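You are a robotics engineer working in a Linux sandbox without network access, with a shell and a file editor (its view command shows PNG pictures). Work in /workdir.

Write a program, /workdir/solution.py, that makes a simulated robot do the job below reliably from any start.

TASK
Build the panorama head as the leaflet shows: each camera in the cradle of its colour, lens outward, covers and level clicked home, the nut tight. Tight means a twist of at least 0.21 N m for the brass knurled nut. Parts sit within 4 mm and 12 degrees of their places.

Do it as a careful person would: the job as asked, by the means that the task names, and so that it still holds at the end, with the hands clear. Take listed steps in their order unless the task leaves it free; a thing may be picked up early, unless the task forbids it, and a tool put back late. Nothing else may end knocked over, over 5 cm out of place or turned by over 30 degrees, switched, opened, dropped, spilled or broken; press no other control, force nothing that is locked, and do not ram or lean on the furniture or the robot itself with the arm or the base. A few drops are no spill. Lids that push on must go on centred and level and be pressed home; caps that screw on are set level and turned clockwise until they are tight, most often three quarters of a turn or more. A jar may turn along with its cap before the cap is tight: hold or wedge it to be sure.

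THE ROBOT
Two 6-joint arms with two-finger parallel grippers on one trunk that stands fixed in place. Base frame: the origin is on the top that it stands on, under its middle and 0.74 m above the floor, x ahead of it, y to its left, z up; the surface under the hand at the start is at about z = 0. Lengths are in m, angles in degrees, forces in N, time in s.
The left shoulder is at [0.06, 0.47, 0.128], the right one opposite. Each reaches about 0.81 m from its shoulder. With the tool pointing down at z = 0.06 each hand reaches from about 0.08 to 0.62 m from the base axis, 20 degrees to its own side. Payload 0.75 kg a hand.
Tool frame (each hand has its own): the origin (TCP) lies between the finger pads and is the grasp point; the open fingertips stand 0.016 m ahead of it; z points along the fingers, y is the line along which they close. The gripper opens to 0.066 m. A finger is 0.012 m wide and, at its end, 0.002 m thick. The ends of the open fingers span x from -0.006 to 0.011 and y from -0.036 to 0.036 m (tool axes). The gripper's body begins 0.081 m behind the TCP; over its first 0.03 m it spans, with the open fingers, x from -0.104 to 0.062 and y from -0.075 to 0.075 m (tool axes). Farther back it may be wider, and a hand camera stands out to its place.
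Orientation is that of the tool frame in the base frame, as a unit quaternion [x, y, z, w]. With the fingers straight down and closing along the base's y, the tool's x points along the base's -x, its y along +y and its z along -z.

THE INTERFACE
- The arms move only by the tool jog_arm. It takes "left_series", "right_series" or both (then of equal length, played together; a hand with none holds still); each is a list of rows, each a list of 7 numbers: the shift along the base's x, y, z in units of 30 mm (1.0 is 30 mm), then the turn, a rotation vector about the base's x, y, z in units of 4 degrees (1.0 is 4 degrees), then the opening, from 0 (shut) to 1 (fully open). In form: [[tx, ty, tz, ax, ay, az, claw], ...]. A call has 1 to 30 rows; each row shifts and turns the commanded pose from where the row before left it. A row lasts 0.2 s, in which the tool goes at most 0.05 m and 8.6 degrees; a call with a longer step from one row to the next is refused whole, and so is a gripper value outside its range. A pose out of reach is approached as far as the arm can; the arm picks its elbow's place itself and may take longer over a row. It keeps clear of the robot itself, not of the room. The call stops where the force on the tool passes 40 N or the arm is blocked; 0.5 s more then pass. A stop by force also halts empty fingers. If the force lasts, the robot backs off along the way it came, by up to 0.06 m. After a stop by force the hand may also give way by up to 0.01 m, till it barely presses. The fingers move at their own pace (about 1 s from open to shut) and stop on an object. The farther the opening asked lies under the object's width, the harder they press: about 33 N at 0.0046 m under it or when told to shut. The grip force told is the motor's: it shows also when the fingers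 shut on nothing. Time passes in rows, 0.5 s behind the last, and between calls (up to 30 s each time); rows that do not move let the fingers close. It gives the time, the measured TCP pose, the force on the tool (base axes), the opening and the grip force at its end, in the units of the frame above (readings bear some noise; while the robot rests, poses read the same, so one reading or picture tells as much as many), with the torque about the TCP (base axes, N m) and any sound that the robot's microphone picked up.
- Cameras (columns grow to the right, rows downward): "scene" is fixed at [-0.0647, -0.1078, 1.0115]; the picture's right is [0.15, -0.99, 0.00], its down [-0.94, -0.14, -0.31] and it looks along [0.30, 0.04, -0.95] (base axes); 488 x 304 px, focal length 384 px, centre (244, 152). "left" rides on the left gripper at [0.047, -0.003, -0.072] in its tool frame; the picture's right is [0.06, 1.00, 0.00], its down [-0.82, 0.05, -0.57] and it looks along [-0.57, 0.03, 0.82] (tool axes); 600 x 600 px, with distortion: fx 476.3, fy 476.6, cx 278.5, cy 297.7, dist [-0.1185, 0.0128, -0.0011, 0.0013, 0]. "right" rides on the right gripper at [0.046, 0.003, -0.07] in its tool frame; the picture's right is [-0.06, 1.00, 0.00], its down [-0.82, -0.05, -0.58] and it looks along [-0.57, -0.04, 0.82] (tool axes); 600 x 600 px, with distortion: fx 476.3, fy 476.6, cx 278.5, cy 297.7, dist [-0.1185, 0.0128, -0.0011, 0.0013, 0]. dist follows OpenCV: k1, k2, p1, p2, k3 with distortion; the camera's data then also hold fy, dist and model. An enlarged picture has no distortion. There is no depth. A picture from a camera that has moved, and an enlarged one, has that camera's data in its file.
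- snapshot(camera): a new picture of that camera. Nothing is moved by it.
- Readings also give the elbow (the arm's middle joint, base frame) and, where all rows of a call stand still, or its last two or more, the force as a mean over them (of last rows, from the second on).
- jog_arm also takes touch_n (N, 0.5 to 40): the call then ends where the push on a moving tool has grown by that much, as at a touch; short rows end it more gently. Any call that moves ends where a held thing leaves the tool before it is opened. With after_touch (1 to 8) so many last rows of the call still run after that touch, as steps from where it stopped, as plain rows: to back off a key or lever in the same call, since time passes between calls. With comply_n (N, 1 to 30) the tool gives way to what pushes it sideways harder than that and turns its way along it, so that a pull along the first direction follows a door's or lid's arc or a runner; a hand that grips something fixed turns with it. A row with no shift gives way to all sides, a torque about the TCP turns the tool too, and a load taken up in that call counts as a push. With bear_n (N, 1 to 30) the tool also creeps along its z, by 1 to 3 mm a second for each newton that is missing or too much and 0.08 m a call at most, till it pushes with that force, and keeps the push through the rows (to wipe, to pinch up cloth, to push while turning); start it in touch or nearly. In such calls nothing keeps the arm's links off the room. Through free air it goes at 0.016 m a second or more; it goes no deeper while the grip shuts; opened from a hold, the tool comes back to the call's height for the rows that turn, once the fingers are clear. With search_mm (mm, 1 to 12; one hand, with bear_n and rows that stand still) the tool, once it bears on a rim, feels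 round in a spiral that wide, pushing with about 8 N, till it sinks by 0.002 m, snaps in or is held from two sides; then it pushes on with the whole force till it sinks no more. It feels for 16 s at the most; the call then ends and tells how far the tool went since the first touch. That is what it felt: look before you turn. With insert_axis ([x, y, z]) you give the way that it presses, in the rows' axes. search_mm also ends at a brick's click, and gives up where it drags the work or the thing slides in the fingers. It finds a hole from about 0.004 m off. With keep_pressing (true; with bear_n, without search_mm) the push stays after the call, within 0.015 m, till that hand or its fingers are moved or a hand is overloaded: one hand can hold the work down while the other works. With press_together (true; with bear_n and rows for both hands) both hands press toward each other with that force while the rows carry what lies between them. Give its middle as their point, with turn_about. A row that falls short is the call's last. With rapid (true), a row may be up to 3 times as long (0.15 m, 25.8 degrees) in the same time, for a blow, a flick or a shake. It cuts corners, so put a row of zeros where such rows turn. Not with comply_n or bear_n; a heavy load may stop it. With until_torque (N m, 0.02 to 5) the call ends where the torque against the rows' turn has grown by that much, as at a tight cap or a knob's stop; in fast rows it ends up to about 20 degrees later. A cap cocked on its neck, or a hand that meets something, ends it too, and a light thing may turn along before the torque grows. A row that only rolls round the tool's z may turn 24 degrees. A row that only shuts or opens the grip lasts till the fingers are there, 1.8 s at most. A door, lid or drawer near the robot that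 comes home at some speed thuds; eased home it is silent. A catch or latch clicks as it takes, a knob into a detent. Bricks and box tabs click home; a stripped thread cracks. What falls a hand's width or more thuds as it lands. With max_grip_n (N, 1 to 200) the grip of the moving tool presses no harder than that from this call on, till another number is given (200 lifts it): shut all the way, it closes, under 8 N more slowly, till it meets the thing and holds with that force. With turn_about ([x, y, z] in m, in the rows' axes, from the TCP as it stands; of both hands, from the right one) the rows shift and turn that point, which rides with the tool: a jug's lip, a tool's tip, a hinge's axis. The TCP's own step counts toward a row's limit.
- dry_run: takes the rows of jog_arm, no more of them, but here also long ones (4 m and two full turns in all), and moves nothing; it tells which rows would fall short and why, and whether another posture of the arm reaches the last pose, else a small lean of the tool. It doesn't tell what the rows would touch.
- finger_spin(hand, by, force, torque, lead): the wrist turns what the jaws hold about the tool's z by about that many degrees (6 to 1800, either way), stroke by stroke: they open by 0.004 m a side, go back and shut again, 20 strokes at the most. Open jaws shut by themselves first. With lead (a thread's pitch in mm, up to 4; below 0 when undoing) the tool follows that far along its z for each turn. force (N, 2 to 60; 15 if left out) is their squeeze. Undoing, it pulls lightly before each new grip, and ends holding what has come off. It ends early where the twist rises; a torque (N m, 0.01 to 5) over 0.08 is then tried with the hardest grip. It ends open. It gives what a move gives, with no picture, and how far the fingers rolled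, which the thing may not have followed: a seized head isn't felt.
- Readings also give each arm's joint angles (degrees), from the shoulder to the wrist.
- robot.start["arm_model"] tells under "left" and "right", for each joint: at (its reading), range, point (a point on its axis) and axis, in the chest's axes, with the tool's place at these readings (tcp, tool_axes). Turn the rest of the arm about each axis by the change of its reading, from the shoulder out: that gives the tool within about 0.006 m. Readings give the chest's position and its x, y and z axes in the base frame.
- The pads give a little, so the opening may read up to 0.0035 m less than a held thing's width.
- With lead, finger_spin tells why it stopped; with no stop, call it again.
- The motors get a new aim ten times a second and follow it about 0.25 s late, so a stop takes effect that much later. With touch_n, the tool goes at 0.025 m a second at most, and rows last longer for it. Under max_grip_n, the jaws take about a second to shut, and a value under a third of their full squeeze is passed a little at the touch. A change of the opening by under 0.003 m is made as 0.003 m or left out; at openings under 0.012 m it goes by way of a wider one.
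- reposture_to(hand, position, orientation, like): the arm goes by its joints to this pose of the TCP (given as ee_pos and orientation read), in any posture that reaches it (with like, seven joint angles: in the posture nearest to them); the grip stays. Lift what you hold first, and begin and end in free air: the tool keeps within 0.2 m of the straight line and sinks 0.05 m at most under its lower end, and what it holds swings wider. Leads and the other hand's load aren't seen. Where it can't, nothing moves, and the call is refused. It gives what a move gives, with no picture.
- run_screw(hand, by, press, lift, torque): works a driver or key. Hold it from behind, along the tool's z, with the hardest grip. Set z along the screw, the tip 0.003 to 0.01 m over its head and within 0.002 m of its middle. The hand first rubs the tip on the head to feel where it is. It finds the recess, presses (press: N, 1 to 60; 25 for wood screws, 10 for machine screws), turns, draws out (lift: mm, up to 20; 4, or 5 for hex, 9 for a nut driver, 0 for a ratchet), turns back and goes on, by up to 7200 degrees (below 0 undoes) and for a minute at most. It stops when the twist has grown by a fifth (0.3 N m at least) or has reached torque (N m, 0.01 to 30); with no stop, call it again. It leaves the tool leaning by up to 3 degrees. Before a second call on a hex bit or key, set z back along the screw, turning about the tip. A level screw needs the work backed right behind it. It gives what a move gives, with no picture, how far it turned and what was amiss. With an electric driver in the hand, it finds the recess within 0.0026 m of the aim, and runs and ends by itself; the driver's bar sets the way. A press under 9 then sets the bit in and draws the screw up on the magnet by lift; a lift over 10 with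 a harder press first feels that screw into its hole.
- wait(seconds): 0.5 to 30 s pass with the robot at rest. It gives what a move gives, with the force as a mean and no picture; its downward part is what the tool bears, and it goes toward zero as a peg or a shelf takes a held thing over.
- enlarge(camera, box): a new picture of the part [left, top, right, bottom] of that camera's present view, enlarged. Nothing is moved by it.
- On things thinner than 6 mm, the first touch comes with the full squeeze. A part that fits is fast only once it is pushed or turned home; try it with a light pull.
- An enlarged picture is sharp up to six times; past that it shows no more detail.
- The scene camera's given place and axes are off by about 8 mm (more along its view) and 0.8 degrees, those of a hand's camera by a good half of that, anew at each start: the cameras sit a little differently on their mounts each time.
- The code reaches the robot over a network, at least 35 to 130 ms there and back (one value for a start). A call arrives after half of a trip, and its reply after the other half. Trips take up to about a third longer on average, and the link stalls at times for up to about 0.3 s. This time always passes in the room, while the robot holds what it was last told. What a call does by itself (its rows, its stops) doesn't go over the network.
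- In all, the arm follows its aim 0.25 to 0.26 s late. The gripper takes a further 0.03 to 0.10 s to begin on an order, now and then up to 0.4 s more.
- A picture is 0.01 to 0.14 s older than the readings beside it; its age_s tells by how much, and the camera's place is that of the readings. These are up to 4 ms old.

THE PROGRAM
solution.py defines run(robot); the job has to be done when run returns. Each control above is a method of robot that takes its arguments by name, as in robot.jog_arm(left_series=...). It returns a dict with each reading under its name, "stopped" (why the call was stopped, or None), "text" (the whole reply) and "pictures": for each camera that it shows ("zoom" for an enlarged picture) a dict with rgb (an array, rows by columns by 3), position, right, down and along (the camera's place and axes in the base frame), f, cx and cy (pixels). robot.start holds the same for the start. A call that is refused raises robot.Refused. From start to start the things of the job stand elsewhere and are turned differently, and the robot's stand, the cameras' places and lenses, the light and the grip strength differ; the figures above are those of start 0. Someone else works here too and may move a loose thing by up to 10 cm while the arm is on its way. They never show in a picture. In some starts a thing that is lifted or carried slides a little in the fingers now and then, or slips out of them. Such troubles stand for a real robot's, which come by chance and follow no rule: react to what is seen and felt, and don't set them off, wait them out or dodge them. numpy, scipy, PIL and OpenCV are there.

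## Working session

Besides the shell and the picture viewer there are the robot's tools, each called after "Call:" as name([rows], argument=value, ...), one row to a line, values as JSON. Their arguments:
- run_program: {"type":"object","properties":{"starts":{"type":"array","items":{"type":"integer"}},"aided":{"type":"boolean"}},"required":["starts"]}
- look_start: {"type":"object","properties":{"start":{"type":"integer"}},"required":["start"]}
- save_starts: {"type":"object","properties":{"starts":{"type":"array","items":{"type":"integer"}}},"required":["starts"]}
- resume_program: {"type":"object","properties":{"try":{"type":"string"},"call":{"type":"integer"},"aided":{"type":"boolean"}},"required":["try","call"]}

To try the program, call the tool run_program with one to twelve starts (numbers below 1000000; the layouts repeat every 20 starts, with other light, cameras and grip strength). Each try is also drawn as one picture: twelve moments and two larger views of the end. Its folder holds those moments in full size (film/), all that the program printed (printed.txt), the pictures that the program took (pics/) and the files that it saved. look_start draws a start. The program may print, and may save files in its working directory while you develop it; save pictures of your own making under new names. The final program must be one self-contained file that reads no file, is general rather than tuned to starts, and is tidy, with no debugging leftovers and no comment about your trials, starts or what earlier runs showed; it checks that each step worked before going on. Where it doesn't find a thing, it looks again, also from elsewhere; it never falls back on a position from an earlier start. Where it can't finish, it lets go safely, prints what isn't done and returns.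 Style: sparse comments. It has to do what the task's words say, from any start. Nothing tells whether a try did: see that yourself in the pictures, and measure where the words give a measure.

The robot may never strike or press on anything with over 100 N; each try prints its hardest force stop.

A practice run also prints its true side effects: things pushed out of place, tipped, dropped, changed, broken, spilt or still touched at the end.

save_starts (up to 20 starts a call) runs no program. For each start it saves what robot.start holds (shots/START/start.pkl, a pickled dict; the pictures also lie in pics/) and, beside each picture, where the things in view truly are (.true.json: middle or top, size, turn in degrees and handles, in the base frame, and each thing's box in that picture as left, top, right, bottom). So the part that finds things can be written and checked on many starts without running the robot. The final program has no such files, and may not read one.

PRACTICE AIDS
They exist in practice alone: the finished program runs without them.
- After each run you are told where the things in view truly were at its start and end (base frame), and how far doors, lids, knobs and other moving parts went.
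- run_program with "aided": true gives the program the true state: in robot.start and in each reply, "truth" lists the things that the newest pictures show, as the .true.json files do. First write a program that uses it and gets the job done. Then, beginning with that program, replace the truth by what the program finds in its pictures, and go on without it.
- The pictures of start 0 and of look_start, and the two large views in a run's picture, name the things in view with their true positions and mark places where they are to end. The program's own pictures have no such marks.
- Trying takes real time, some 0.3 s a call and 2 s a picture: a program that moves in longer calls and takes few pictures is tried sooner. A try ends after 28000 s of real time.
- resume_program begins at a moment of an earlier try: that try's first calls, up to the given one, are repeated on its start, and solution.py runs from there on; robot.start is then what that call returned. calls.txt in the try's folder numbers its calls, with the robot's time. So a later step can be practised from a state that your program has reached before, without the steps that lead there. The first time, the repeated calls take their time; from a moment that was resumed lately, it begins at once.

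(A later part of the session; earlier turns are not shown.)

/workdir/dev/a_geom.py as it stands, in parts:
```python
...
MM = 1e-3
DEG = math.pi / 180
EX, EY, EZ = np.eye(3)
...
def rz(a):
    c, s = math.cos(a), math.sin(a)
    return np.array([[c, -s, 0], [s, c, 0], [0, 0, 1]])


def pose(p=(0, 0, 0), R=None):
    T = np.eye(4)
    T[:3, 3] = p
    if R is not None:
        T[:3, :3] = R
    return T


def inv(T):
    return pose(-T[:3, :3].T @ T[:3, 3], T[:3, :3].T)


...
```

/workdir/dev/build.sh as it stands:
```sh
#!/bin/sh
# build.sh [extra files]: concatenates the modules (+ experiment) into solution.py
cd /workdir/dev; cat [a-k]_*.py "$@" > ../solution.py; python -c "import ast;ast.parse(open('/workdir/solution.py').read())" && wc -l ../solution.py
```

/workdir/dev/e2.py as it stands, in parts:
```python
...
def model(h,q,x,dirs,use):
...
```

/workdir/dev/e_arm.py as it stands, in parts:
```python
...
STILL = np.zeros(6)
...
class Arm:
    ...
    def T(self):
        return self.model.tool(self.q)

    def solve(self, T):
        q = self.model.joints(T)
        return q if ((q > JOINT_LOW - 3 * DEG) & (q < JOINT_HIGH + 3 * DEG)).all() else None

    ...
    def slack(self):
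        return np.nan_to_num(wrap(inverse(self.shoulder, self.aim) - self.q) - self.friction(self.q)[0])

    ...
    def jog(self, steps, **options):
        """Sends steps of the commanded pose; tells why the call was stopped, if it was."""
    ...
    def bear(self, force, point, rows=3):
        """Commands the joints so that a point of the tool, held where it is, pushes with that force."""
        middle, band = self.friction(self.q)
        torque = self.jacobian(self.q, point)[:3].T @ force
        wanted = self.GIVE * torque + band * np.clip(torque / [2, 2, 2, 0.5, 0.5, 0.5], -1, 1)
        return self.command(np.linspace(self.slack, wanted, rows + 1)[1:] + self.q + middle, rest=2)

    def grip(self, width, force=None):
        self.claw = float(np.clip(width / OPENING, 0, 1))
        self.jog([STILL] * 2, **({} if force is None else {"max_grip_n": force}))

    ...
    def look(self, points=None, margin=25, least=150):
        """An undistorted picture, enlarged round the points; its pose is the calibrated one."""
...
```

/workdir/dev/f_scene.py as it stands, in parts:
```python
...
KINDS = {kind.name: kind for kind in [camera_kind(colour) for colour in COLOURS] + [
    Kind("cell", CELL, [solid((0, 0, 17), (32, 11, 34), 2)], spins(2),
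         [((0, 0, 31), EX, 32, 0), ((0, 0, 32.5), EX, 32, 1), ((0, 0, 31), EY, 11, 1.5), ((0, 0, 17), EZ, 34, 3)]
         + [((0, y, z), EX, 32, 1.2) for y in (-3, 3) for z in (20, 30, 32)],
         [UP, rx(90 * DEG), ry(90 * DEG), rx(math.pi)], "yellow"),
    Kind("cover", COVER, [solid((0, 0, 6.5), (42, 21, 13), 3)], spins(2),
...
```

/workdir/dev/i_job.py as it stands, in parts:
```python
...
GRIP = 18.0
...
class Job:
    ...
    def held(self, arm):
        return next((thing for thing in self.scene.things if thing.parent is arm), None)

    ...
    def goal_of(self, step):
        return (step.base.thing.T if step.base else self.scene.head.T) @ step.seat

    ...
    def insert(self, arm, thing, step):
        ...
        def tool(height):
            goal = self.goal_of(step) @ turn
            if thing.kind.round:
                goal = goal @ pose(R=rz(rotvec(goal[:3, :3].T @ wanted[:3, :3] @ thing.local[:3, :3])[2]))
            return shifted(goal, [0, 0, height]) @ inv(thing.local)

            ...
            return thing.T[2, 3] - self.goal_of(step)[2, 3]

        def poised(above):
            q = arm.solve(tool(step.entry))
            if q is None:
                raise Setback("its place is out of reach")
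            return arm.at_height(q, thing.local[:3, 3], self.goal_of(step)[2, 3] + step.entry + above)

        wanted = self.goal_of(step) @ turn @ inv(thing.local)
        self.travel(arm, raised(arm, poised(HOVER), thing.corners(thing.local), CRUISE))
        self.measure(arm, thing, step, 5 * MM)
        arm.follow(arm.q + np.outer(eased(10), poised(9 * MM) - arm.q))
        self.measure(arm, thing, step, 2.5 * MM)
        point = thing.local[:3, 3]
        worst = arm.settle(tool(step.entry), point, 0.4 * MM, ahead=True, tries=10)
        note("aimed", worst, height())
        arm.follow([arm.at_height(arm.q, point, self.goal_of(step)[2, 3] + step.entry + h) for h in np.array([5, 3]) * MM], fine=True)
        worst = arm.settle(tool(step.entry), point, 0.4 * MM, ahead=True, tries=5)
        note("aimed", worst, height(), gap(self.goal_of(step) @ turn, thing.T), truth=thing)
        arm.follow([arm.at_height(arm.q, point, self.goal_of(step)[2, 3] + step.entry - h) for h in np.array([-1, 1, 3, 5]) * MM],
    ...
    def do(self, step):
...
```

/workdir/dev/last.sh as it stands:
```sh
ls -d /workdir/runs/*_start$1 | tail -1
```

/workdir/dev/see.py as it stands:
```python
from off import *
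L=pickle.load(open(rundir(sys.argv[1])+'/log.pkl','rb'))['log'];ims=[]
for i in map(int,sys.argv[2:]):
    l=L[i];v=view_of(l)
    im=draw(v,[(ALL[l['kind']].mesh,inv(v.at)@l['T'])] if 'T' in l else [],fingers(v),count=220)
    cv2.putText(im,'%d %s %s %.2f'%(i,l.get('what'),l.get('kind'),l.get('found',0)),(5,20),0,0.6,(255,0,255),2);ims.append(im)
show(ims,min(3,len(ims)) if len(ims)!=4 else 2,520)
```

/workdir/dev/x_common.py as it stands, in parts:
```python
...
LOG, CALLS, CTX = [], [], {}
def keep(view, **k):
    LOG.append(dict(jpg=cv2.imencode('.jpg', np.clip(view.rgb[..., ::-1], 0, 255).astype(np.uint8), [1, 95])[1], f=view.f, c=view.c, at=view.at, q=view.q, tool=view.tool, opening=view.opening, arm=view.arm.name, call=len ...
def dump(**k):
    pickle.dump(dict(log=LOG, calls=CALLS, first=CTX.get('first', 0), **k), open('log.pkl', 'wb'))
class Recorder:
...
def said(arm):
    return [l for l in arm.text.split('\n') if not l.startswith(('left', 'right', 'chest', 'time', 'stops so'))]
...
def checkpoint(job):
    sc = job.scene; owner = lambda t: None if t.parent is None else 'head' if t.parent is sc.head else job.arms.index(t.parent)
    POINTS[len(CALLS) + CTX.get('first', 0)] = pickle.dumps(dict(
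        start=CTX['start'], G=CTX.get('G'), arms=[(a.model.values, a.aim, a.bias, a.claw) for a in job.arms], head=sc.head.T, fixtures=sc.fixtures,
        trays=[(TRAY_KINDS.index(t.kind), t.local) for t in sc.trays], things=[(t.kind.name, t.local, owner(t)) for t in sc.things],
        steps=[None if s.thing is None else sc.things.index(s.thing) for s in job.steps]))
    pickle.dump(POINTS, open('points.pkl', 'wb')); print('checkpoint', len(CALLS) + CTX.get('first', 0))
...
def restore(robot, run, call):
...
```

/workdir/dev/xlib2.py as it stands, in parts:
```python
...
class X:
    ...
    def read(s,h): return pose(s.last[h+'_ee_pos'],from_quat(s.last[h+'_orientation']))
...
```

Call:
resume_program(try="016_start2", call=101, aided=true)

```text
start 2: the program ran to its end; ended at 285 s after 40 calls; force stops 0; side effects: none; picture: runs/017_start2/film.png
truly, at the start (base frame, m): round steel head middle [0.368, 0.0, 0.052], turned -90.0 degrees; red mini camera middle [0.282, 0.198, 0.026], turned 77.0 degrees; yellow power cell middle [0.345, 0.163, 0.021], turned 42.0 degrees; green mini camera middle [0.401, 0.244, 0.026], turned -23.0 degrees; yellow power cell middle [0.278, 0.324, 0.021], turned 4.0 degrees; blue mini camera middle [0.467, 0.263, 0.026], turned -92.0 degrees; yellow power cell middle [0.414, 0.304, 0.021], turned -80.0 degrees; silver spacer tube middle [0.338, -0.169, 0.033], turned -90.0 degrees; orange three-armed clamp middle [0.445, -0.193, 0.013], turned 7.0 degrees; black cell cover middle [0.291, -0.164, 0.011], turned 51.0 degrees; black cell cover middle [0.148, -0.245, 0.007], turned -146.0 degrees; black cell cover middle [0.075, -0.316, 0.007], turned -56.0 degrees; brass knurled nut middle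 [0.391, -0.324, 0.012], turned -169.0 degrees; white bubble level middle [0.369, -0.279, 0.015], turned -67.0 degrees; green camera tray middle [0.385, 0.224, 0.007], turned -93.0 degrees; green clamp parts tray middle [0.368, -0.235, 0.005], turned -90.0 degrees
truly, at the end (base frame, m): round steel head middle [0.368, 0.0, 0.052], turned -90.0 degrees; red mini camera middle [0.282, 0.198, 0.026], turned 77.0 degrees; yellow power cell middle [0.345, 0.163, 0.021], turned 42.0 degrees; green mini camera middle [0.401, 0.244, 0.026], turned -23.0 degrees; yellow power cell middle [0.278, 0.324, 0.021], turned 4.0 degrees; blue mini camera middle [0.467, 0.263, 0.026], turned -92.0 degrees; yellow power cell middle [0.414, 0.304, 0.021], turned -80.0 degrees; silver spacer tube middle [0.367, 0.001, 0.043], turned -84.0 degrees; orange three-armed clamp middle [0.374, -0.011, 0.081], turned 30.0 degrees; black cell cover middle [0.292, -0.164, 0.011], turned 51.0 degrees; black cell cover middle [0.148, -0.245, 0.007], turned -146.0 degrees; black cell cover middle [0.075, -0.316, 0.007], turned -56.0 degrees; brass knurled nut middle [0.37, 0.0, 0.106], turned 96.0 degrees; white bubble level middle [0.37, -0.279, 0.015], turned -68.0 degrees; towel middle [0.351, 0.515, 0.029], its own corners [[0.446, 0.472, 0.005], [0.413, 0.565, 0.001], [0.267, 0.523, 0.001], [0.308, 0.459, 0.001]], 29% lying open; green camera tray middle [0.385, 0.224, 0.007], turned -93.0 degrees
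   0 PLAN the nut right 1.4 False 0.0mm
   3 inspect #0 nut found 0.91/160 [-0.3  0.1  1.3 -2.4  0.1 -0.9]
  10 settled 0.9 [-0.2 -0.4 -0.9  0.2 -0.2 -0.1]
  11 inspect #1 nut found 0.92/158 [ 0.2 -0.3 -0.7 -0.7  0.1  0.3]
  12 grip 28.5mm 30.0mm
  16 in hand #2 nut found 0.90/147 [-0.5  0.3  0.2  0.2 -0.6  0.5]
  16 head #3 head found 0.72/204 [-0.2 -0.   0.1  0.   0.1 -0.1]
  18 in hand #4 nut found 0.90/147 [-0.1  0.   0.1  0.1  0.1  0.4]
  18 head #5 head found 0.74/193 [-0.1  0.   0.   0.   0.  -0.1]
  24 aimed 0.7 22.5mm
  30 aimed 1.5 17.8mm [ 0.6  0.3 17.8  0.5  0.4  1. ] | true-est [ 0.2 -1.  -0.8] tilt 1 z [0.107, 0.123]
  31 entered 12.1mm [-0.5  0.6 12.1  0.2  0.9  1.1] [-2.7 -4.2 -1.1] | true-est [ 0.2 -1.3 -0.1] tilt 1 z [0.101, 0.118]
local [ 2.3 -0.6 21.4] [ 55.6  44.3  41.4   3.8  91.5 131.7]
  32 borne 2 102.1mm [ -0.2   0.6 102.1  -0.4   1.  -58.9] [-4.  -5.2 -1.8] [] | true-est [ 0.2 -1.3 -0.1] tilt 1 z [0.101, 0.118]
  33 borne 5 97.7mm [ -0.3   0.9  97.7  -0.2   0.9 -58.9] [4.4 7.3 9.4] [] | true-est [ 0.3 -0.7 -0.7] tilt 0 z [0.097, 0.113]
checkpoint 135
['stopped: the force on the tool changed by as much as was asked; the commanded pose is now the measured one', 'fingers rolled: 112.0', 'strokes: 2'] 0.066 [ 55.5  47.3  33.    3.5  97.5 175.2] [368.4  -3.6 138.7] [-0.1  0.   0. ]
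[{'name': 'brass knurled nut', 'centre': [0.37, 0.0, 0.107], 'size': [0.03, 0.03, 0.016], 'yaw': 102.0, 'tilt': 22, 'foot_top_z': [0.093, 0.12]}]
['fingers rolled: 0.0', 'strokes: 0', 'stopped: the jaws are shut, and hold nothing'] 0.0 [ 55.8  46.7  34.5   3.3  96.3 175.2] [366.9  -2.7 135.8] [-0.  0.  0.]
[{'name': 'brass knurled nut', 'centre': [0.37, 0.0, 0.106], 'size': [0.03, 0.03, 0.016], 'yaw': 96.0, 'tilt': 22, 'foot_top_z': [0.092, 0.121]}]
['fingers rolled: 0.0', 'strokes: 0', 'stopped: the jaws are shut, and hold nothing'] 0.0 [ 55.8  46.8  34.4   3.3  96.4 175.2] [366.9  -2.7 136.2] [ 0.  0. -0.]
[{'name': 'brass knurled nut', 'centre': [0.37, 0.0, 0.106], 'size': [0.03, 0.03, 0.016], 'yaw': 96.0, 'tilt': 22, 'foot_top_z': [0.092, 0.121]}]
```

```bash
cd /workdir; python dev/see.py 017 4 6 7; tail -12 runs/017_start2/calls.txt; python - <<'E'
import pickle
L=pickle.load(open('/workdir/runs/017_start2/log.pkl','rb'))
for c in L['calls'][30:36]:
    print(c[0],{k:v for k,v in c[1].items() if 'series' not in k}); print('   ',' | '.join(l for l in c[2]['text'].split('\n') if not l.startswith(('left','chest'))))
E
```

```text
130 223.4 s jog_arm
131 224.4 s jog_arm
132 226.2 s jog_arm
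133 227.8 s jog_arm
134 229.4 s jog_arm
135 231.1 s jog_arm
136 277.7 s finger_spin
137 277.8 s enlarge
138 282.9 s finger_spin
139 283.0 s enlarge
140 285.2 s finger_spin
141 285.2 s enlarge
jog_arm {}
    time: 226.2 | right_ee_pos: [0.3659, 0.0008, 0.124] | right_orientation: [0.614, 0.788, 0.022, -0.035] | right_ft_force: [-4.1, -5.5, -2.0] | right_mean force: [-2.67, -4.17, -1.05] | right_moment: [0.21, -0.12, -0.02] | right_opening: 0.0285 | right_grasp_force: 16.1 | right_joint angles: [55.6, 44.4, 0.0, 41.4, 3.9, 91.4, 131.6] | right_elbow: [0.2021, -0.2622, 0.3009] | right joints allow a turn about the tool's z of: [40.0, -300.0]
jog_arm {}
    time: 227.8 | right_ee_pos: [0.3659, 0.0008, 0.124] | right_orientation: [0.614, 0.788, 0.022, -0.035] | right_ft_force: [-3.4, -5.3, -1.4] | right_mean force: [-4.04, -5.25, -1.76] | right_moment: [0.18, -0.08, -0.01] | right_opening: 0.0285 | right_grasp_force: 16.1 | right_joint angles: [55.6, 44.4, 0.0, 41.3, 3.9, 91.5, 131.6] | right_elbow: [0.2029, -0.2619, 0.3009] | right joints allow a turn about the tool's z of: [40.0, -300.0]
jog_arm {}
    time: 229.4 | right_ee_pos: [0.3658, 0.0011, 0.1196] | right_orientation: [0.614, 0.788, 0.024, -0.035] | right_ft_force: [-1.2, -1.9, 0.5] | right_mean force: [4.37, 7.28, 9.36] | right_moment: [0.26, -0.13, 0.0] | right_opening: 0.0285 | right_grasp_force: 16.4 | right_joint angles: [55.6, 44.1, 0.0, 42.7, 3.9, 90.1, 131.6] | right_elbow: [0.2022, -0.262, 0.3019] | right joints allow a turn about the tool's z of: [40.0, -300.0]
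jog_arm {}
    time: 231.1 | right_ee_pos: [0.3658, 0.0011, 0.1197] | right_orientation: [0.614, 0.788, 0.024, -0.035] | right_ft_force: [3.6, 5.4, -0.3] | right_mean force: [4.15, 6.44, 1.59] | right_moment: [-0.03, 0.12, -0.01] | right_opening: 0.0285 | right_grasp_force: 16.0 | right_joint angles: [55.7, 44.1, 0.0, 42.8, 3.9, 90.1, 131.7] | right_elbow: [0.2022, -0.262, 0.3019] | right joints allow a turn about the tool's z of: [40.0, -300.0]
finger_spin {'hand': 'right', 'by': 360, 'force': 15, 'torque': 0.3, 'lead': 1.25}
    time: 277.7 | right_ee_pos: [0.3695, 0.0023, 0.1393] | right_orientation: [0.862, 0.506, 0.005, -0.036] | right_ft_force: [5.3, 8.8, 2.3] | right_moment: [-0.13, 0.03, 0.02] | right_opening: 0.066 | right_grasp_force: 0.0 | right_joint angles: [55.6, 47.2, 0.0, 33.2, 3.4, 97.3, 175.2] | right_elbow: [0.2072, -0.2549, 0.2881] | stopped: the force on the tool changed by as much as was asked; the commanded pose is now the measured one | fingers rolled: 112.0 | strokes: 2
enlarge {'camera': 'right', 'box': [0, 0, 600, 600]}
    0.89 times; it has an f, cx and cy of its own
```

View /workdir/pics/a.png

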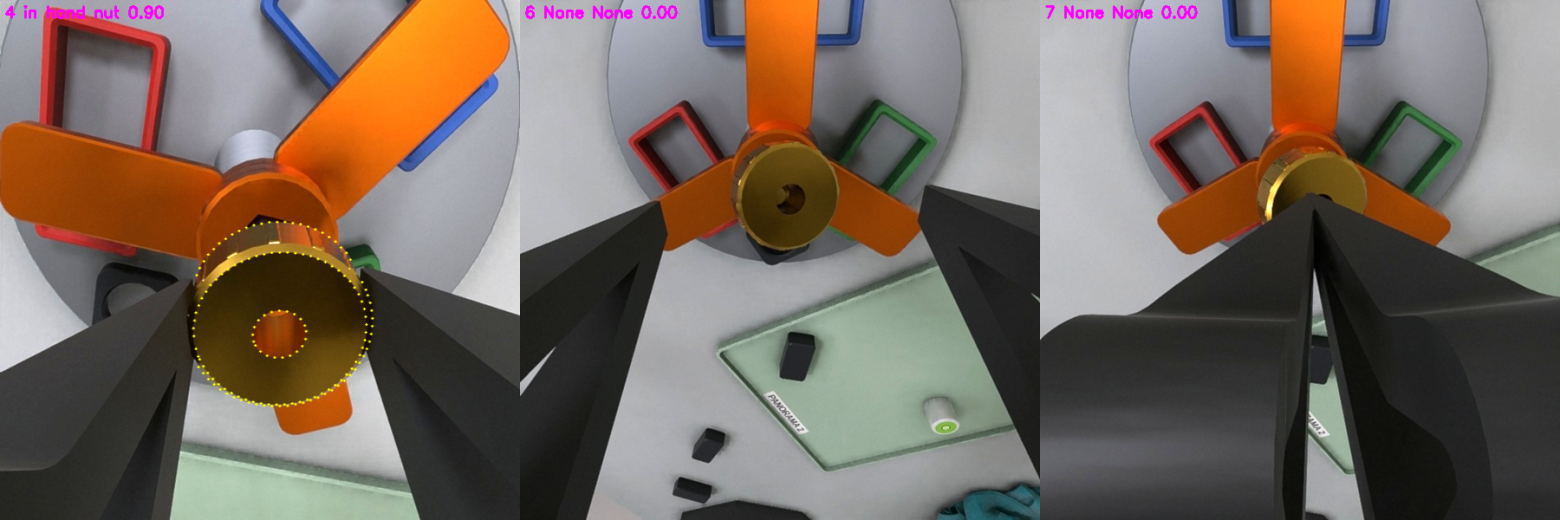

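```bash
cd /workdir
python - <<'E'
p='/workdir/dev/i_job.py'; s=open(p).read()
s=s.replace("""        wanted = self.goal_of(step) @ turn @ inv(thing.local)
""","""        wanted = self.goal_of(step) @ turn @ inv(thing.local)
        if thing.kind.name == "nut":
            wanted = wanted @ pose(R=rz(-155 * DEG - arm.solve(wanted)[5]))
""")
s=s.replace("""goal[:3, :3].T @ wanted[:3, :3] @ thing.local[:3, :3])[2]))""","""goal[:3, :3].T @ wanted[:3, :3] @ thing.local[:3, :3])[2]))""")
open(p,'w').write(s)
E
cat > dev/t8.py <<'E'


def nut_truth(robot):
    t = [t for t in robot.truth if 'nut' in t['name']]
    return (t[0]['centre'], t[0]['yaw'], t[0]['tilt'], t[0]['foot_top_z']) if t else None


def roll(arm, by, **options):
    n = int(abs(by) / 20) + 1
    return arm.jog([np.r_[0, 0, 0, arm.aim[:3, 2] * by * DEG / n]] * n + [STILL] * 2, **options)


def run(robot):
    robot = Recorder(robot); job = restore(robot, '016_start2', 101)
    try:
        KINDS['nut'].grasps[:, :3, 3] += KINDS['nut'].grasps[:, :3, 0] * 3.2 * MM
        KINDS['nut'].costs += 20 * (1 + KINDS['nut'].grasps[:, 2, 2]) * 100
        arm, nut = job.do(job.steps[-1]); point = nut.local[:3, 3]
        print('local', nut.local[:3, 3] / MM, np.degrees(arm.q))
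        def tell(what): print(what, 'q5 %.1f z %.1f' % (arm.q[5] / DEG, nut.T[2, 3] / MM), 'lead %.2f' % (arm.slack[5] / DEG), arm.force, 'M %.2f' % arm.moment[2], '%.1f' % (arm.opening / MM), nut_truth(robot), said(arm))
        for f in (4, 4):
            arm.bear(-f * EZ, point); tell('borne')
        checkpoint(job)
        for stroke in range(2):
            for k in range(8):
                roll(arm, 39); tell('roll')
                if k % 3 == 2: arm.bear(-4 * EZ, point); tell('borne')
            checkpoint(job)
            if stroke == 0:
                arm.bear(-1 * EZ, point); arm.grip(42 * MM); tell('open'); roll(arm, -312); tell('back'); keep(arm.look()); arm.grip(0, GRIP); tell('shut')
    finally:
        dump(values=[a.model.values for a in job.arms], G=CTX.get('G'))
E
sh dev/build.sh x_common.py t8.py
```

```text
1573 ../solution.py
```

Call:
resume_program(try="016_start2", call=101, aided=true)

```text
start 2: the program ran to its end; ended at 269 s after 54 calls; force stops 0; side effects: pn nut is still touched; picture: runs/018_start2/film.png
truly, at the start (base frame, m): round steel head middle [0.368, 0.0, 0.052], turned -90.0 degrees; red mini camera middle [0.282, 0.198, 0.026], turned 77.0 degrees; yellow power cell middle [0.345, 0.163, 0.021], turned 42.0 degrees; green mini camera middle [0.401, 0.244, 0.026], turned -23.0 degrees; yellow power cell middle [0.278, 0.324, 0.021], turned 4.0 degrees; blue mini camera middle [0.467, 0.263, 0.026], turned -92.0 degrees; yellow power cell middle [0.414, 0.304, 0.021], turned -80.0 degrees; silver spacer tube middle [0.338, -0.169, 0.033], turned -90.0 degrees; orange three-armed clamp middle [0.445, -0.193, 0.013], turned 7.0 degrees; black cell cover middle [0.291, -0.164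, 0.011], turned 51.0 degrees; black cell cover middle [0.148, -0.245, 0.007], turned -146.0 degrees; black cell cover middle [0.075, -0.316, 0.007], turned -56.0 degrees; brass knurled nut middle [0.391, -0.324, 0.012], turned -169.0 degrees; white bubble level middle [0.369, -0.279, 0.015], turned -67.0 degrees; green camera tray middle [0.385, 0.224, 0.007], turned -93.0 degrees; green clamp parts tray middle [0.368, -0.235, 0.005], turned -90.0 degrees
truly, at the end (base frame, m): round steel head middle [0.368, 0.0, 0.052], turned -90.0 degrees; red mini camera middle [0.282, 0.198, 0.026], turned 77.0 degrees; yellow power cell middle [0.345, 0.163, 0.021], turned 42.0 degrees; green mini camera middle [0.401, 0.244, 0.026], turned -23.0 degrees; yellow power cell middle [0.278, 0.324, 0.021], turned 4.0 degrees; blue mini camera middle [0.467, 0.263, 0.026], turned -92.0 degrees; yellow power cell middle [0.414, 0.304, 0.021], turned -80.0 degrees; silver spacer tube middle [0.367, 0.001, 0.043], turned -84.0 degrees; orange three-armed clamp middle [0.374, -0.011, 0.081], turned 30.0 degrees; black cell cover middle [0.292, -0.164, 0.011], turned 51.0 degrees; black cell cover middle [0.148, -0.245, 0.007], turned -146.0 degrees; black cell cover middle [0.075, -0.316, 0.007], turned -56.0 degrees; brass knurled nut middle [0.368, 0.0, 0.103], turned -142.0 degrees; white bubble level middle [0.37, -0.279, 0.015], turned -68.0 degrees; towel middle [0.351, 0.515, 0.029], its own corners [[0.446, 0.472, 0.005], [0.413, 0.565, 0.001], [0.267, 0.523, 0.001], [0.308, 0.459, 0.001]], 29% lying open; green camera tray middle [0.385, 0.224, 0.007], turned -93.0 degrees
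29.2 ([0.367, 0.0, 0.109], 84.0, 6, [0.099, 0.119]) []
roll q5 -76.4 z 101.4 lead 0.12 [-0.9  0.1 -2.6] M 0.00 29.2 ([0.367, 0.0, 0.109], 45.0, 5, [0.1, 0.119]) []
roll q5 -37.6 z 100.3 lead 0.35 [4.8 7.3 1.8] M 0.01 29.2 ([0.367, -0.001, 0.108], 6.0, 3, [0.099, 0.117]) []
borne q5 -37.5 z 100.0 lead -0.16 [2.7 3.7 3.1] M 0.05 29.2 ([0.367, -0.001, 0.108], 6.0, 3, [0.099, 0.117]) []
roll q5 1.3 z 97.4 lead 0.13 [-0.3 -1.4 -1.4] M 0.08 29.2 ([0.368, 0.0, 0.105], -36.0, 0, [0.097, 0.113]) []
roll q5 40.3 z 97.1 lead 0.13 [2.6 3.4 3.1] M 0.06 29.2 ([0.368, 0.0, 0.105], -75.0, 0, [0.097, 0.113]) []
roll q5 79.0 z 97.0 lead 0.39 [4.4 5.8 5.2] M 0.04 29.4 ([0.368, 0.0, 0.105], -114.0, 0, [0.097, 0.113]) []
borne q5 79.2 z 96.9 lead -0.17 [3.9 5.7 9.9] M 0.01 29.4 ([0.368, 0.0, 0.105], -114.0, 0, [0.097, 0.113]) []
roll q5 117.9 z 96.9 lead 0.06 [1.3 0.  2.2] M 0.03 29.4 ([0.368, 0.0, 0.105], -153.0, 0, [0.097, 0.113]) []
roll q5 156.7 z 96.9 lead 0.29 [0.5 0.5 1.7] M 0.07 29.4 ([0.368, 0.0, 0.105], 167.0, 0, [0.097, 0.113]) []
checkpoint 140
open q5 156.7 z 96.9 lead -0.02 [ 1.1  2.2 -0.5] M 0.01 42.3 ([0.368, 0.0, 0.105], 167.0, 0, [0.097, 0.113]) []
back q5 -154.8 z 94.7 lead -0.47 [4.1 6.7 2. ] M -0.03 42.3 ([0.368, 0.0, 0.105], 167.0, 0, [0.097, 0.113]) []
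shut q5 -155.3 z 94.8 lead 0.04 [ 1.   1.4 -0.3] M 0.01 28.5 ([0.368, 0.0, 0.105], 167.0, 0, [0.097, 0.113]) []
roll q5 -116.5 z 95.0 lead 0.19 [-2.6 -2.9 -2.5] M 0.03 28.8 ([0.368, 0.0, 0.104], 129.0, 0, [0.096, 0.112]) []
roll q5 -77.4 z 95.0 lead 0.11 [1.6 2.4 1.3] M 0.07 28.8 ([0.368, 0.0, 0.104], 91.0, 0, [0.096, 0.112]) []
roll q5 -38.6 z 95.0 lead 0.35 [1.7 2.9 0.8] M 0.03 28.8 ([0.368, 0.0, 0.104], 51.0, 0, [0.096, 0.112]) []
borne q5 -38.6 z 94.8 lead -0.06 [-0.   0.2  4.9] M -0.03 28.8 ([0.368, 0.0, 0.104], 51.0, 0, [0.096, 0.112]) []
roll q5 -0.0 z 94.6 lead 0.40 [4.  4.8 9.7] M 0.04 28.5 ([0.368, 0.0, 0.104], 13.0, 0, [0.096, 0.112]) []
roll q5 39.0 z 94.1 lead 0.39 [-2.2 -4.3  0.8] M 0.08 28.5 ([0.368, 0.0, 0.104], -25.0, 0, [0.096, 0.112]) []
roll q5 77.9 z 93.6 lead 0.46 [-1.8 -3.9  1.2] M 0.02 28.5 ([0.368, 0.0, 0.104], -64.0, 0, [0.096, 0.112]) []
borne q5 77.9 z 93.6 lead -0.01 [ 3.6  5.8 12.4] M 0.03 28.5 ([0.368, 0.0, 0.104], -64.0, 0, [0.096, 0.112]) []
roll q5 116.7 z 93.3 lead 0.25 [0.5 0.3 6. ] M 0.00 28.5 ([0.368, 0.0, 0.104], -103.0, 0, [0.096, 0.112]) []
roll q5 155.4 z 93.2 lead 0.52 [-3.8 -5.   2.2] M 0.05 28.5 ([0.368, 0.0, 0.103], -142.0, 0, [0.095, 0.111]) []
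checkpoint 155
```

```bash
cd /workdir; d=$(sh dev/last.sh 2); echo $d; cut -c1-200 $d/printed.txt | head -22
```

```text
/workdir/runs/018_start2
   0 PLAN the nut right 1.4 False 0.0mm
   3 inspect #0 nut found 0.92/158 [-0.4  0.   1.  -2.6 -0.2 -0.8]
   5 settled 0.7 [-0.3  0.  -0.7 -0.1  0.2  0. ]
   6 inspect #1 nut found 0.89/160 [ 0.  -0.3 -0.7 -0.5  0.1 -0.2]
   7 grip 29.2mm 30.0mm
  12 in hand #2 nut found 0.95/149 [ 0.6  0.9  0.4 -0.5 -0.   0.5]
  12 head #3 head found 0.72/189 [ 0.3  0.3 -0.1  0.1  0.1 -0.3]
  14 in hand #4 nut found 0.95/149 [ 0.   0.   0.   0.1 -0.   0.1]
  14 head #5 head found 0.66/148 [-0.3 -0.2  0.1  0.   0.1  0.3]
  22 aimed 0.5 20.2mm
  26 aimed 1.0 14.1mm [ -0.1   0.4  14.1   0.2   0.7 -72. ] | true-est [-1.4 -1.  -1. ] tilt 1 z [0.103, 0.12]
  27 entered 15.3mm [  0.5  -0.5  15.3   0.1   0.5 -72. ] [-3.7 -5.8 -1.5] | true-est [-1.  -1.2 -0.2] tilt 1 z [0.104, 0.121]
local [ 1.3 -0.6 20.4] [  57.3   41.8   45.6   -0.4   88.  -154.3]
borne q5 -154.3 z 104.3 lead -0.01 [0.7 1.9 3.3] M 0.01 29.2 ([0.368, -0.002, 0.112], 122.0, 1, [0.103, 0.12]) []
borne q5 -154.3 z 101.3 lead 0.02 [4.  6.5 4.7] M -0.01 29.2 ([0.367, -0.001, 0.109], 123.0, 5, [0.1, 0.119]) []
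checkpoint 130
roll q5 -115.6 z 101.3 lead 0.34 [-1.3 -1.1 -2.7] M 0.05 29.2 ([0.367, 0.0, 0.109], 84.0, 6, [0.099, 0.119]) []
roll q5 -76.4 z 101.4 lead 0.12 [-0.9  0.1 -2.6] M 0.00 29.2 ([0.367, 0.0, 0.109], 45.0, 5, [0.1, 0.119]) []
roll q5 -37.6 z 100.3 lead 0.35 [4.8 7.3 1.8] M 0.01 29.2 ([0.367, -0.001, 0.108], 6.0, 3, [0.099, 0.117]) []
borne q5 -37.5 z 100.0 lead -0.16 [2.7 3.7 3.1] M 0.05 29.2 ([0.367, -0.001, 0.108], 6.0, 3, [0.099, 0.117]) []
roll q5 1.3 z 97.4 lead 0.13 [-0.3 -1.4 -1.4] M 0.08 29.2 ([0.368, 0.0, 0.105], -36.0, 0, [0.097, 0.113]) []
roll q5 40.3 z 97.1 lead 0.13 [2.6 3.4 3.1] M 0.06 29.2 ([0.368, 0.0, 0.105], -75.0, 0, [0.097, 0.113]) []
```

```bash
cd /workdir
cat > dev/t9.py <<'E'


def nut_truth(robot):
    t = [t for t in robot.truth if 'nut' in t['name']]
    return (t[0]['centre'], t[0]['yaw'], t[0]['tilt'], t[0]['foot_top_z']) if t else None


def roll(arm, by, **options):
    n = int(abs(by) / 20) + 1
    return arm.jog([np.r_[0, 0, 0, arm.aim[:3, 2] * by * DEG / n]] * n + [STILL] * 2, **options)


def run(robot):
    robot = Recorder(robot); job = restore(robot, '018_start2', 155)
    try:
        arm = job.arms[1]; nut = job.held(arm); point = nut.local[:3, 3]
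        def tell(what): print(what, 'q5 %.1f z %.1f' % (arm.q[5] / DEG, nut.T[2, 3] / MM), 'lead %.2f' % (arm.slack[5] / DEG), arm.force, 'M %.2f' % arm.moment[2], '%.1f' % (arm.opening / MM), nut_truth(robot), said(arm))
        for stroke in range(8):
            arm.bear(-1 * EZ, point); arm.grip(42 * MM); roll(arm, -155 - arm.q[5] / DEG); 
            if stroke == 0: keep(arm.look())
            tell('back')
            z = nut_truth(robot)[3][0]
            if z < 0.0925: checkpoint(job)
            arm.grip(0, GRIP)
            if z > 0.0925:
                roll(arm, 312); tell('roll')
                continue
            for k in range(21):
                roll(arm, 15); tell('r')
                if arm.moment[2] > 0.2: break
            else: continue
            checkpoint(job)
            for k in range(12):
                roll(arm, 5); tell('t')
                if arm.moment[2] > 0.45: break
            break
        arm.bear(0 * EZ, point); arm.grip(42 * MM); tell('open')
    finally:
        dump(values=[a.model.values for a in job.arms], G=CTX.get('G'))
E
sh dev/build.sh x_common.py t9.py
```

```text
1580 ../solution.py
```

Call:
resume_program(try="018_start2", call=155, aided=true)

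```text
start 2: the program ran to its end; ended at 486 s after 143 calls; force stops 0; side effects: none; picture: runs/019_start2/film.png
truly, at the start (base frame, m): round steel head middle [0.368, 0.0, 0.052], turned -90.0 degrees; red mini camera middle [0.282, 0.198, 0.026], turned 77.0 degrees; yellow power cell middle [0.345, 0.163, 0.021], turned 42.0 degrees; green mini camera middle [0.401, 0.244, 0.026], turned -23.0 degrees; yellow power cell middle [0.278, 0.324, 0.021], turned 4.0 degrees; blue mini camera middle [0.467, 0.263, 0.026], turned -92.0 degrees; yellow power cell middle [0.414, 0.304, 0.021], turned -80.0 degrees; silver spacer tube middle [0.338, -0.169, 0.033], turned -90.0 degrees; orange three-armed clamp middle [0.445, -0.193, 0.013], turned 7.0 degrees; black cell cover middle [0.291, -0.164, 0.011], turned 51.0 degrees; black cell cover middle [0.148, -0.245, 0.007], turned -146.0 degrees; black cell cover middle [0.075, -0.316, 0.007], turned -56.0 degrees; brass knurled nut middle [0.391, -0.324, 0.012], turned -169.0 degrees; white bubble level middle [0.369, -0.279, 0.015], turned -67.0 degrees; green camera tray middle [0.385, 0.224, 0.007], turned -93.0 degrees; green clamp parts tray middle [0.368, -0.235, 0.005], turned -90.0 degrees
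truly, at the end (base frame, m): round steel head middle [0.368, 0.0, 0.052], turned -90.0 degrees; red mini camera middle [0.282, 0.198, 0.026], turned 77.0 degrees; yellow power cell middle [0.345, 0.163, 0.021], turned 42.0 degrees; green mini camera middle [0.401, 0.244, 0.026], turned -23.0 degrees; yellow power cell middle [0.278, 0.324, 0.021], turned 4.0 degrees; blue mini camera middle [0.467, 0.263, 0.026], turned -92.0 degrees; yellow power cell middle [0.414, 0.304, 0.021], turned -80.0 degrees; silver spacer tube middle [0.367, 0.001, 0.043], turned -84.0 degrees; orange three-armed clamp middle [0.374, -0.011, 0.081], turned 30.0 degrees; black cell cover middle [0.292, -0.164, 0.011], turned 51.0 degrees; black cell cover middle [0.148, -0.245, 0.007], turned -146.0 degrees; black cell cover middle [0.075, -0.316, 0.007], turned -56.0 degrees; brass knurled nut middle [0.368, 0.0, 0.098], turned 91.0 degrees; white bubble level middle [0.37, -0.279, 0.015], turned -68.0 degrees; towel middle [0.351, 0.515, 0.029], its own corners [[0.446, 0.472, 0.005], [0.413, 0.565, 0.001], [0.267, 0.523, 0.001], [0.308, 0.459, 0.001]], 29% lying open; green camera tray middle [0.385, 0.224, 0.007], turned -93.0 degrees
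8, 0.0, 0.098], 92.0, 0, [0.09, 0.106]) []
back q5 -154.4 z 104.7 lead -0.75 [-3.9 -6.8 -2.6] M -0.04 41.6 ([0.368, 0.0, 0.098], 92.0, 0, [0.09, 0.106]) []
checkpoint 274
r q5 -140.2 z 104.0 lead -0.01 [-0.5 -0.6 -0. ] M 0.02 0.0 ([0.368, 0.0, 0.098], 92.0, 0, [0.09, 0.106]) []
r q5 -124.9 z 104.0 lead -0.33 [-0.9 -1.4 -0.3] M 0.04 0.0 ([0.368, 0.0, 0.098], 92.0, 0, [0.09, 0.106]) []
r q5 -110.3 z 104.0 lead 0.09 [-1.1 -1.4 -0.1] M 0.03 0.0 ([0.368, 0.0, 0.098], 92.0, 0, [0.09, 0.106]) []
r q5 -95.0 z 104.1 lead -0.15 [-0.6 -1.1 -0.5] M 0.03 0.0 ([0.368, 0.0, 0.098], 92.0, 0, [0.09, 0.106]) []
r q5 -80.1 z 105.1 lead -0.07 [-4.1 -6.8 -2.7] M -0.03 0.0 ([0.368, 0.0, 0.098], 92.0, 0, [0.09, 0.106]) []
r q5 -65.0 z 105.0 lead -0.23 [-1.1 -1.5 -0.7] M 0.02 0.0 ([0.368, 0.0, 0.098], 92.0, 0, [0.09, 0.106]) []
r q5 -50.3 z 104.3 lead 0.11 [2.3 3.9 1.9] M 0.04 0.0 ([0.368, 0.0, 0.098], 92.0, 0, [0.09, 0.106]) []
r q5 -35.2 z 104.2 lead -0.04 [0.7 1.2 0.5] M 0.02 0.0 ([0.368, 0.0, 0.098], 92.0, 0, [0.09, 0.106]) []
r q5 -20.2 z 103.8 lead -0.00 [3.1 4.8 1.6] M 0.00 0.0 ([0.368, 0.0, 0.098], 92.0, 0, [0.09, 0.106]) []
r q5 -5.3 z 102.8 lead 0.10 [1.2 2.5 0.9] M 0.00 0.0 ([0.368, 0.0, 0.098], 92.0, 0, [0.09, 0.106]) []
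r q5 9.9 z 102.6 lead -0.11 [1.3 1.9 0.5] M 0.01 0.0 ([0.368, 0.0, 0.098], 92.0, 0, [0.09, 0.106]) []
r q5 24.8 z 102.1 lead -0.02 [0.8 2.1 0.3] M 0.03 0.0 ([0.368, 0.0, 0.098], 92.0, 0, [0.09, 0.106]) []
r q5 39.9 z 102.1 lead -0.13 [-0.9 -0.8 -0.7] M -0.01 0.0 ([0.368, 0.0, 0.098], 92.0, 0, [0.09, 0.106]) []
r q5 55.0 z 102.2 lead -0.22 [-0.3 -0.2 -0.6] M -0.01 0.0 ([0.368, 0.0, 0.098], 92.0, 0, [0.09, 0.106]) []
r q5 70.1 z 101.6 lead -0.27 [-0.9 -0.9 -0.4] M 0.02 0.0 ([0.368, 0.0, 0.098], 92.0, 0, [0.09, 0.106]) []
r q5 85.1 z 102.1 lead -0.34 [ 0.3  0.4 -0.1] M 0.01 0.0 ([0.368, 0.0, 0.098], 92.0, 0, [0.09, 0.106]) []
r q5 100.3 z 103.6 lead -0.46 [-2.7 -4.6 -1.7] M 0.01 0.0 ([0.368, 0.0, 0.098], 92.0, 0, [0.09, 0.106]) []
r q5 115.0 z 103.1 lead -0.24 [0.1 0.4 0. ] M -0.03 0.0 ([0.368, 0.0, 0.098], 91.0, 0, [0.09, 0.106]) []
r q5 130.1 z 103.5 lead -0.29 [-0.2 -0.7 -0. ] M 0.00 0.0 ([0.368, 0.0, 0.098], 91.0, 0, [0.09, 0.106]) []
r q5 145.1 z 103.3 lead -0.29 [3.1 4.2 1.8] M 0.01 0.0 ([0.368, 0.0, 0.098], 91.0, 0, [0.09, 0.106]) []
r q5 160.1 z 100.9 lead -0.27 [1.6 2.9 1.4] M -0.01 0.0 ([0.368, 0.0, 0.098], 91.0, 0, [0.09, 0.106]) []
open q5 160.5 z 102.5 lead -0.44 [-1.5 -2.9 -2. ] M -0.01 41.6 ([0.368, 0.0, 0.098], 91.0, 0, [0.09, 0.106]) []
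```

```bash
cd /workdir; d=$(sh dev/last.sh 2); echo $d; cut -c1-200 $d/printed.txt | head -12; ls $d
```

```text
/workdir/runs/019_start2
back q5 -154.7 z 94.1 lead -0.47 [-3.4 -5.  -2.5] M 0.03 41.6 ([0.368, 0.0, 0.103], -142.0, 0, [0.095, 0.111]) []
roll q5 156.3 z 93.5 lead 0.49 [-1.1 -1.5 -0.1] M 0.02 29.4 ([0.368, 0.0, 0.102], -92.0, 0, [0.094, 0.11]) []
back q5 -154.5 z 94.7 lead -0.68 [-2.8 -4.8 -2.2] M -0.04 42.3 ([0.368, 0.0, 0.102], -92.0, 0, [0.094, 0.11]) []
roll q5 156.9 z 94.3 lead -0.07 [-1.  -1.8  0.1] M 0.04 28.8 ([0.368, 0.0, 0.101], -50.0, 0, [0.093, 0.109]) []
back q5 -154.7 z 96.0 lead -0.40 [ 0.2 -0.1 -0.3] M -0.03 41.9 ([0.368, 0.0, 0.101], -50.0, 0, [0.093, 0.109]) []
roll q5 157.0 z 95.2 lead -0.08 [ 0.5  1.  -0.2] M 0.03 28.5 ([0.368, 0.0, 0.1], 5.0, 0, [0.092, 0.108]) []
back q5 -154.9 z 96.3 lead -0.75 [-2.9 -4.3 -2. ] M -0.04 41.6 ([0.368, 0.0, 0.1], 5.0, 0, [0.092, 0.108]) []
checkpoint 174
r q5 -140.5 z 97.1 lead -0.11 [-2.  -3.2 -0.2] M 0.05 29.2 ([0.368, 0.0, 0.1], -8.0, 0, [0.092, 0.108]) []
r q5 -125.4 z 97.2 lead -0.21 [-1.6 -2.5  0. ] M 0.06 29.2 ([0.368, 0.0, 0.1], -23.0, 0, [0.092, 0.108]) []
r q5 -110.5 z 97.3 lead -0.06 [-2.6 -4.5  0.1] M 0.04 29.2 ([0.368, 0.0, 0.1], -38.0, 0, [0.092, 0.108]) []
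r q5 -95.8 z 97.3 lead 0.19 [-2.6 -4.   0.1] M 0.11 29.2 ([0.368, 0.0, 0.1], -52.0, 0, [0.092, 0.108]) []
calls.txt
film
film.png
log.pkl
pics
points.pkl
printed.txt
solution.py
```

```bash
cd /workdir; sed -n 28,85p runs/019_start2/printed.txt | sed 's/(\[0.368, 0.0, /(/' | cut -c1-130
```

```text
r q5 144.7 z 97.1 lead -0.33 [-3.9 -5.8  0.1] M 0.04 29.2 (0.099], 69.0, 0, [0.091, 0.107]) []
r q5 159.8 z 97.1 lead -0.37 [1.1 1.2 2.5] M 0.02 29.2 (0.099], 54.0, 0, [0.091, 0.107]) []
back q5 -154.9 z 98.2 lead -0.55 [ 0.3  0.8 -0. ] M -0.02 42.3 (0.099], 54.0, 0, [0.091, 0.107]) []
checkpoint 199
r q5 -140.6 z 98.3 lead 0.06 [-0.8 -1.2  0. ] M 0.09 28.5 (0.099], 39.0, 0, [0.091, 0.107]) []
r q5 -125.4 z 98.4 lead -0.06 [-4.1 -6.6 -1.5] M 0.03 28.5 (0.099], 23.0, 0, [0.091, 0.107]) []
r q5 -110.5 z 98.4 lead 0.03 [-0.2 -0.2  0.2] M 0.07 28.5 (0.099], 8.0, 0, [0.091, 0.107]) []
r q5 -95.2 z 98.4 lead -0.34 [0.9 1.5 1.4] M 0.04 28.5 (0.099], -8.0, 0, [0.091, 0.107]) []
r q5 -80.2 z 98.4 lead -0.28 [1.3 1.8 1.1] M 0.08 28.5 (0.099], -23.0, 0, [0.091, 0.107]) []
r q5 -65.4 z 98.4 lead -0.13 [-1.2 -2.2 -0.1] M 0.01 28.5 (0.099], -38.0, 0, [0.091, 0.107]) []
r q5 -50.6 z 98.3 lead 0.08 [0.1 0.4 1.1] M 0.04 28.5 (0.099], -53.0, 0, [0.091, 0.107]) []
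r q5 -35.7 z 98.2 lead 0.19 [1.  1.2 0.3] M 0.08 28.5 (0.099], -68.0, 0, [0.091, 0.107]) []
r q5 -20.3 z 98.2 lead -0.17 [0.8 0.4 0.4] M 0.03 28.5 (0.099], -83.0, 0, [0.091, 0.107]) []
r q5 -5.4 z 98.3 lead -0.11 [-2.6 -4.6 -0.2] M 0.06 28.5 (0.099], -98.0, 0, [0.091, 0.107]) []
r q5 9.5 z 98.4 lead -0.03 [-0.3 -0.3  0.7] M 0.07 28.5 (0.099], -113.0, 0, [0.091, 0.107]) []
r q5 24.6 z 98.3 lead -0.06 [2.  3.3 4.6] M 0.02 28.3 (0.099], -129.0, 0, [0.091, 0.107]) []
r q5 39.5 z 98.3 lead -0.03 [0.7 1.2 0.3] M 0.00 28.3 (0.098], -144.0, 0, [0.09, 0.106]) []
r q5 54.4 z 98.3 lead 0.11 [-3.4 -5.3 -0.3] M 0.06 28.3 (0.098], -158.0, 0, [0.09, 0.106]) []
r q5 69.8 z 98.3 lead -0.27 [1.9 3.6 2.1] M 0.02 28.3 (0.098], -174.0, 0, [0.09, 0.106]) []
r q5 84.5 z 98.1 lead 0.04 [4.  6.3 3.7] M 0.04 28.5 (0.098], 171.0, 0, [0.09, 0.106]) []
r q5 99.4 z 98.2 lead 0.13 [3.  5.4 1.1] M 0.08 28.5 (0.098], 156.0, 0, [0.09, 0.106]) []
r q5 114.6 z 98.1 lead -0.13 [-1.6 -2.5 -0.4] M 0.06 28.5 (0.098], 141.0, 0, [0.09, 0.106]) []
r q5 129.4 z 98.1 lead 0.13 [ 0.1 -0.  -0. ] M 0.04 28.5 (0.098], 126.0, 0, [0.09, 0.106]) []
r q5 144.6 z 98.1 lead -0.11 [-2.8 -4.4 -0.8] M 0.04 28.5 (0.098], 111.0, 0, [0.09, 0.106]) []
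r q5 159.6 z 98.1 lead -0.13 [ 0.1 -0.3  1.2] M 0.06 28.3 (0.098], 96.0, 0, [0.09, 0.106]) []
back q5 -154.4 z 101.3 lead -0.86 [-2.1 -3.5 -1.3] M 0.01 42.3 (0.098], 96.0, 0, [0.09, 0.106]) []
checkpoint 224
r q5 -139.9 z 100.9 lead -0.42 [2.  3.2 2.2] M 0.01 0.0 (0.098], 96.0, 0, [0.09, 0.106]) []
r q5 -125.1 z 101.0 lead -0.16 [2.3 3.7 3.7] M 0.05 0.0 (0.098], 96.0, 0, [0.09, 0.106]) []
r q5 -110.3 z 101.2 lead 0.05 [ 0.   0.7 -0. ] M -0.03 0.0 (0.098], 96.0, 0, [0.09, 0.106]) []
r q5 -95.3 z 101.6 lead 0.05 [0.6 1.5 0.9] M -0.03 0.0 (0.098], 96.0, 0, [0.09, 0.106]) []
r q5 -80.4 z 101.6 lead 0.15 [-1.2 -1.4 -0.5] M 0.00 0.0 (0.098], 96.0, 0, [0.09, 0.106]) []
r q5 -65.4 z 101.6 lead 0.11 [-1.  -1.6 -0.5] M -0.02 0.0 (0.098], 96.0, 0, [0.09, 0.106]) []
r q5 -50.5 z 101.6 lead 0.21 [-1.  -1.4 -0.6] M -0.03 0.0 (0.098], 96.0, 0, [0.09, 0.106]) []
r q5 -35.4 z 101.6 lead 0.16 [-0.9 -1.2 -0.3] M 0.02 0.0 (0.098], 96.0, 0, [0.09, 0.106]) []
r q5 -20.2 z 101.5 lead -0.04 [1.6 1.4 2. ] M 0.03 0.0 (0.098], 96.0, 0, [0.09, 0.106]) []
r q5 -5.4 z 101.4 lead 0.14 [ 0.1 -1.4  0.7] M 0.03 0.0 (0.098], 96.0, 0, [0.09, 0.106]) []
r q5 9.8 z 101.4 lead -0.12 [2.  1.  2.3] M 0.05 0.0 (0.098], 96.0, 0, [0.09, 0.106]) []
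r q5 24.6 z 101.4 lead 0.09 [3.  2.5 2.9] M 0.03 0.0 (0.098], 95.0, 0, [0.09, 0.106]) []
r q5 39.7 z 101.4 lead 0.05 [2.1 1.4 2.3] M 0.03 0.0 (0.098], 95.0, 0, [0.09, 0.106]) []
r q5 55.0 z 101.6 lead -0.25 [-1.4 -2.2 -0.8] M -0.01 0.0 (0.098], 95.0, 0, [0.09, 0.106]) []
r q5 70.0 z 101.7 lead -0.26 [-2.4 -4.  -1.3] M -0.01 0.0 (0.098], 95.0, 0, [0.09, 0.106]) []
r q5 84.7 z 101.2 lead 0.05 [1.9 3.2 4.4] M 0.04 0.0 (0.098], 94.0, 0, [0.09, 0.106]) []
r q5 99.9 z 101.3 lead -0.21 [-0.5 -1.5 -0.2] M 0.00 0.0 (0.098], 91.0, 0, [0.09, 0.106]) []
r q5 115.1 z 101.4 lead -0.37 [0.2 0.2 0.1] M 0.04 0.0 (0.098], 91.0, 0, [0.09, 0.106]) []
r q5 129.8 z 101.1 lead -0.13 [2.6 4.1 1.6] M 0.01 0.0 (0.098], 91.0, 0, [0.09, 0.106]) []
r q5 144.9 z 101.0 lead -0.19 [3.  5.2 3.7] M 0.04 0.0 (0.098], 91.0, 0, [0.09, 0.106]) []
r q5 159.7 z 100.9 lead 0.05 [2.1 3.5 1.8] M -0.02 0.0 (0.098], 91.0, 0, [0.09, 0.106]) []
back q5 -154.4 z 101.6 lead -0.83 [-0.4 -0.8 -0.6] M -0.01 42.1 (0.098], 92.0, 0, [0.09, 0.106]) []
checkpoint 249
r q5 -140.1 z 101.2 lead -0.21 [-0.4  0.   0.2] M 0.06 0.5 (0.098], 92.0, 0, [0.09, 0.106]) []
r q5 -125.0 z 102.4 lead -0.23 [-2.5 -3.6 -1.7] M -0.01 0.5 (0.098], 92.0, 0, [0.09, 0.106]) []
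r q5 -110.3 z 102.1 lead -0.01 [-2.9 -3.9 -1.5] M 0.03 0.5 (0.098], 92.0, 0, [0.09, 0.106]) []
r q5 -95.5 z 102.3 lead 0.20 [-2.3 -3.9 -1.7] M 0.04 0.5 (0.098], 92.0, 0, [0.09, 0.106]) []
r q5 -80.4 z 102.2 lead 0.08 [1.5 3.  0.8] M -0.01 0.5 (0.098], 92.0, 0, [0.09, 0.106]) []
r q5 -65.3 z 102.1 lead 0.02 [-0.3 -0.5 -0.5] M 0.02 0.5 (0.098], 92.0, 0, [0.09, 0.106]) []
r q5 -50.2 z 104.3 lead -0.11 [-4.5 -6.9 -2.5] M 0.01 0.5 (0.098], 92.0, 0, [0.09, 0.106]) []
r q5 -35.2 z 102.3 lead -0.05 [2.4 3.3 1.6] M 0.00 0.5 (0.098], 92.0, 0, [0.09, 0.106]) []
```

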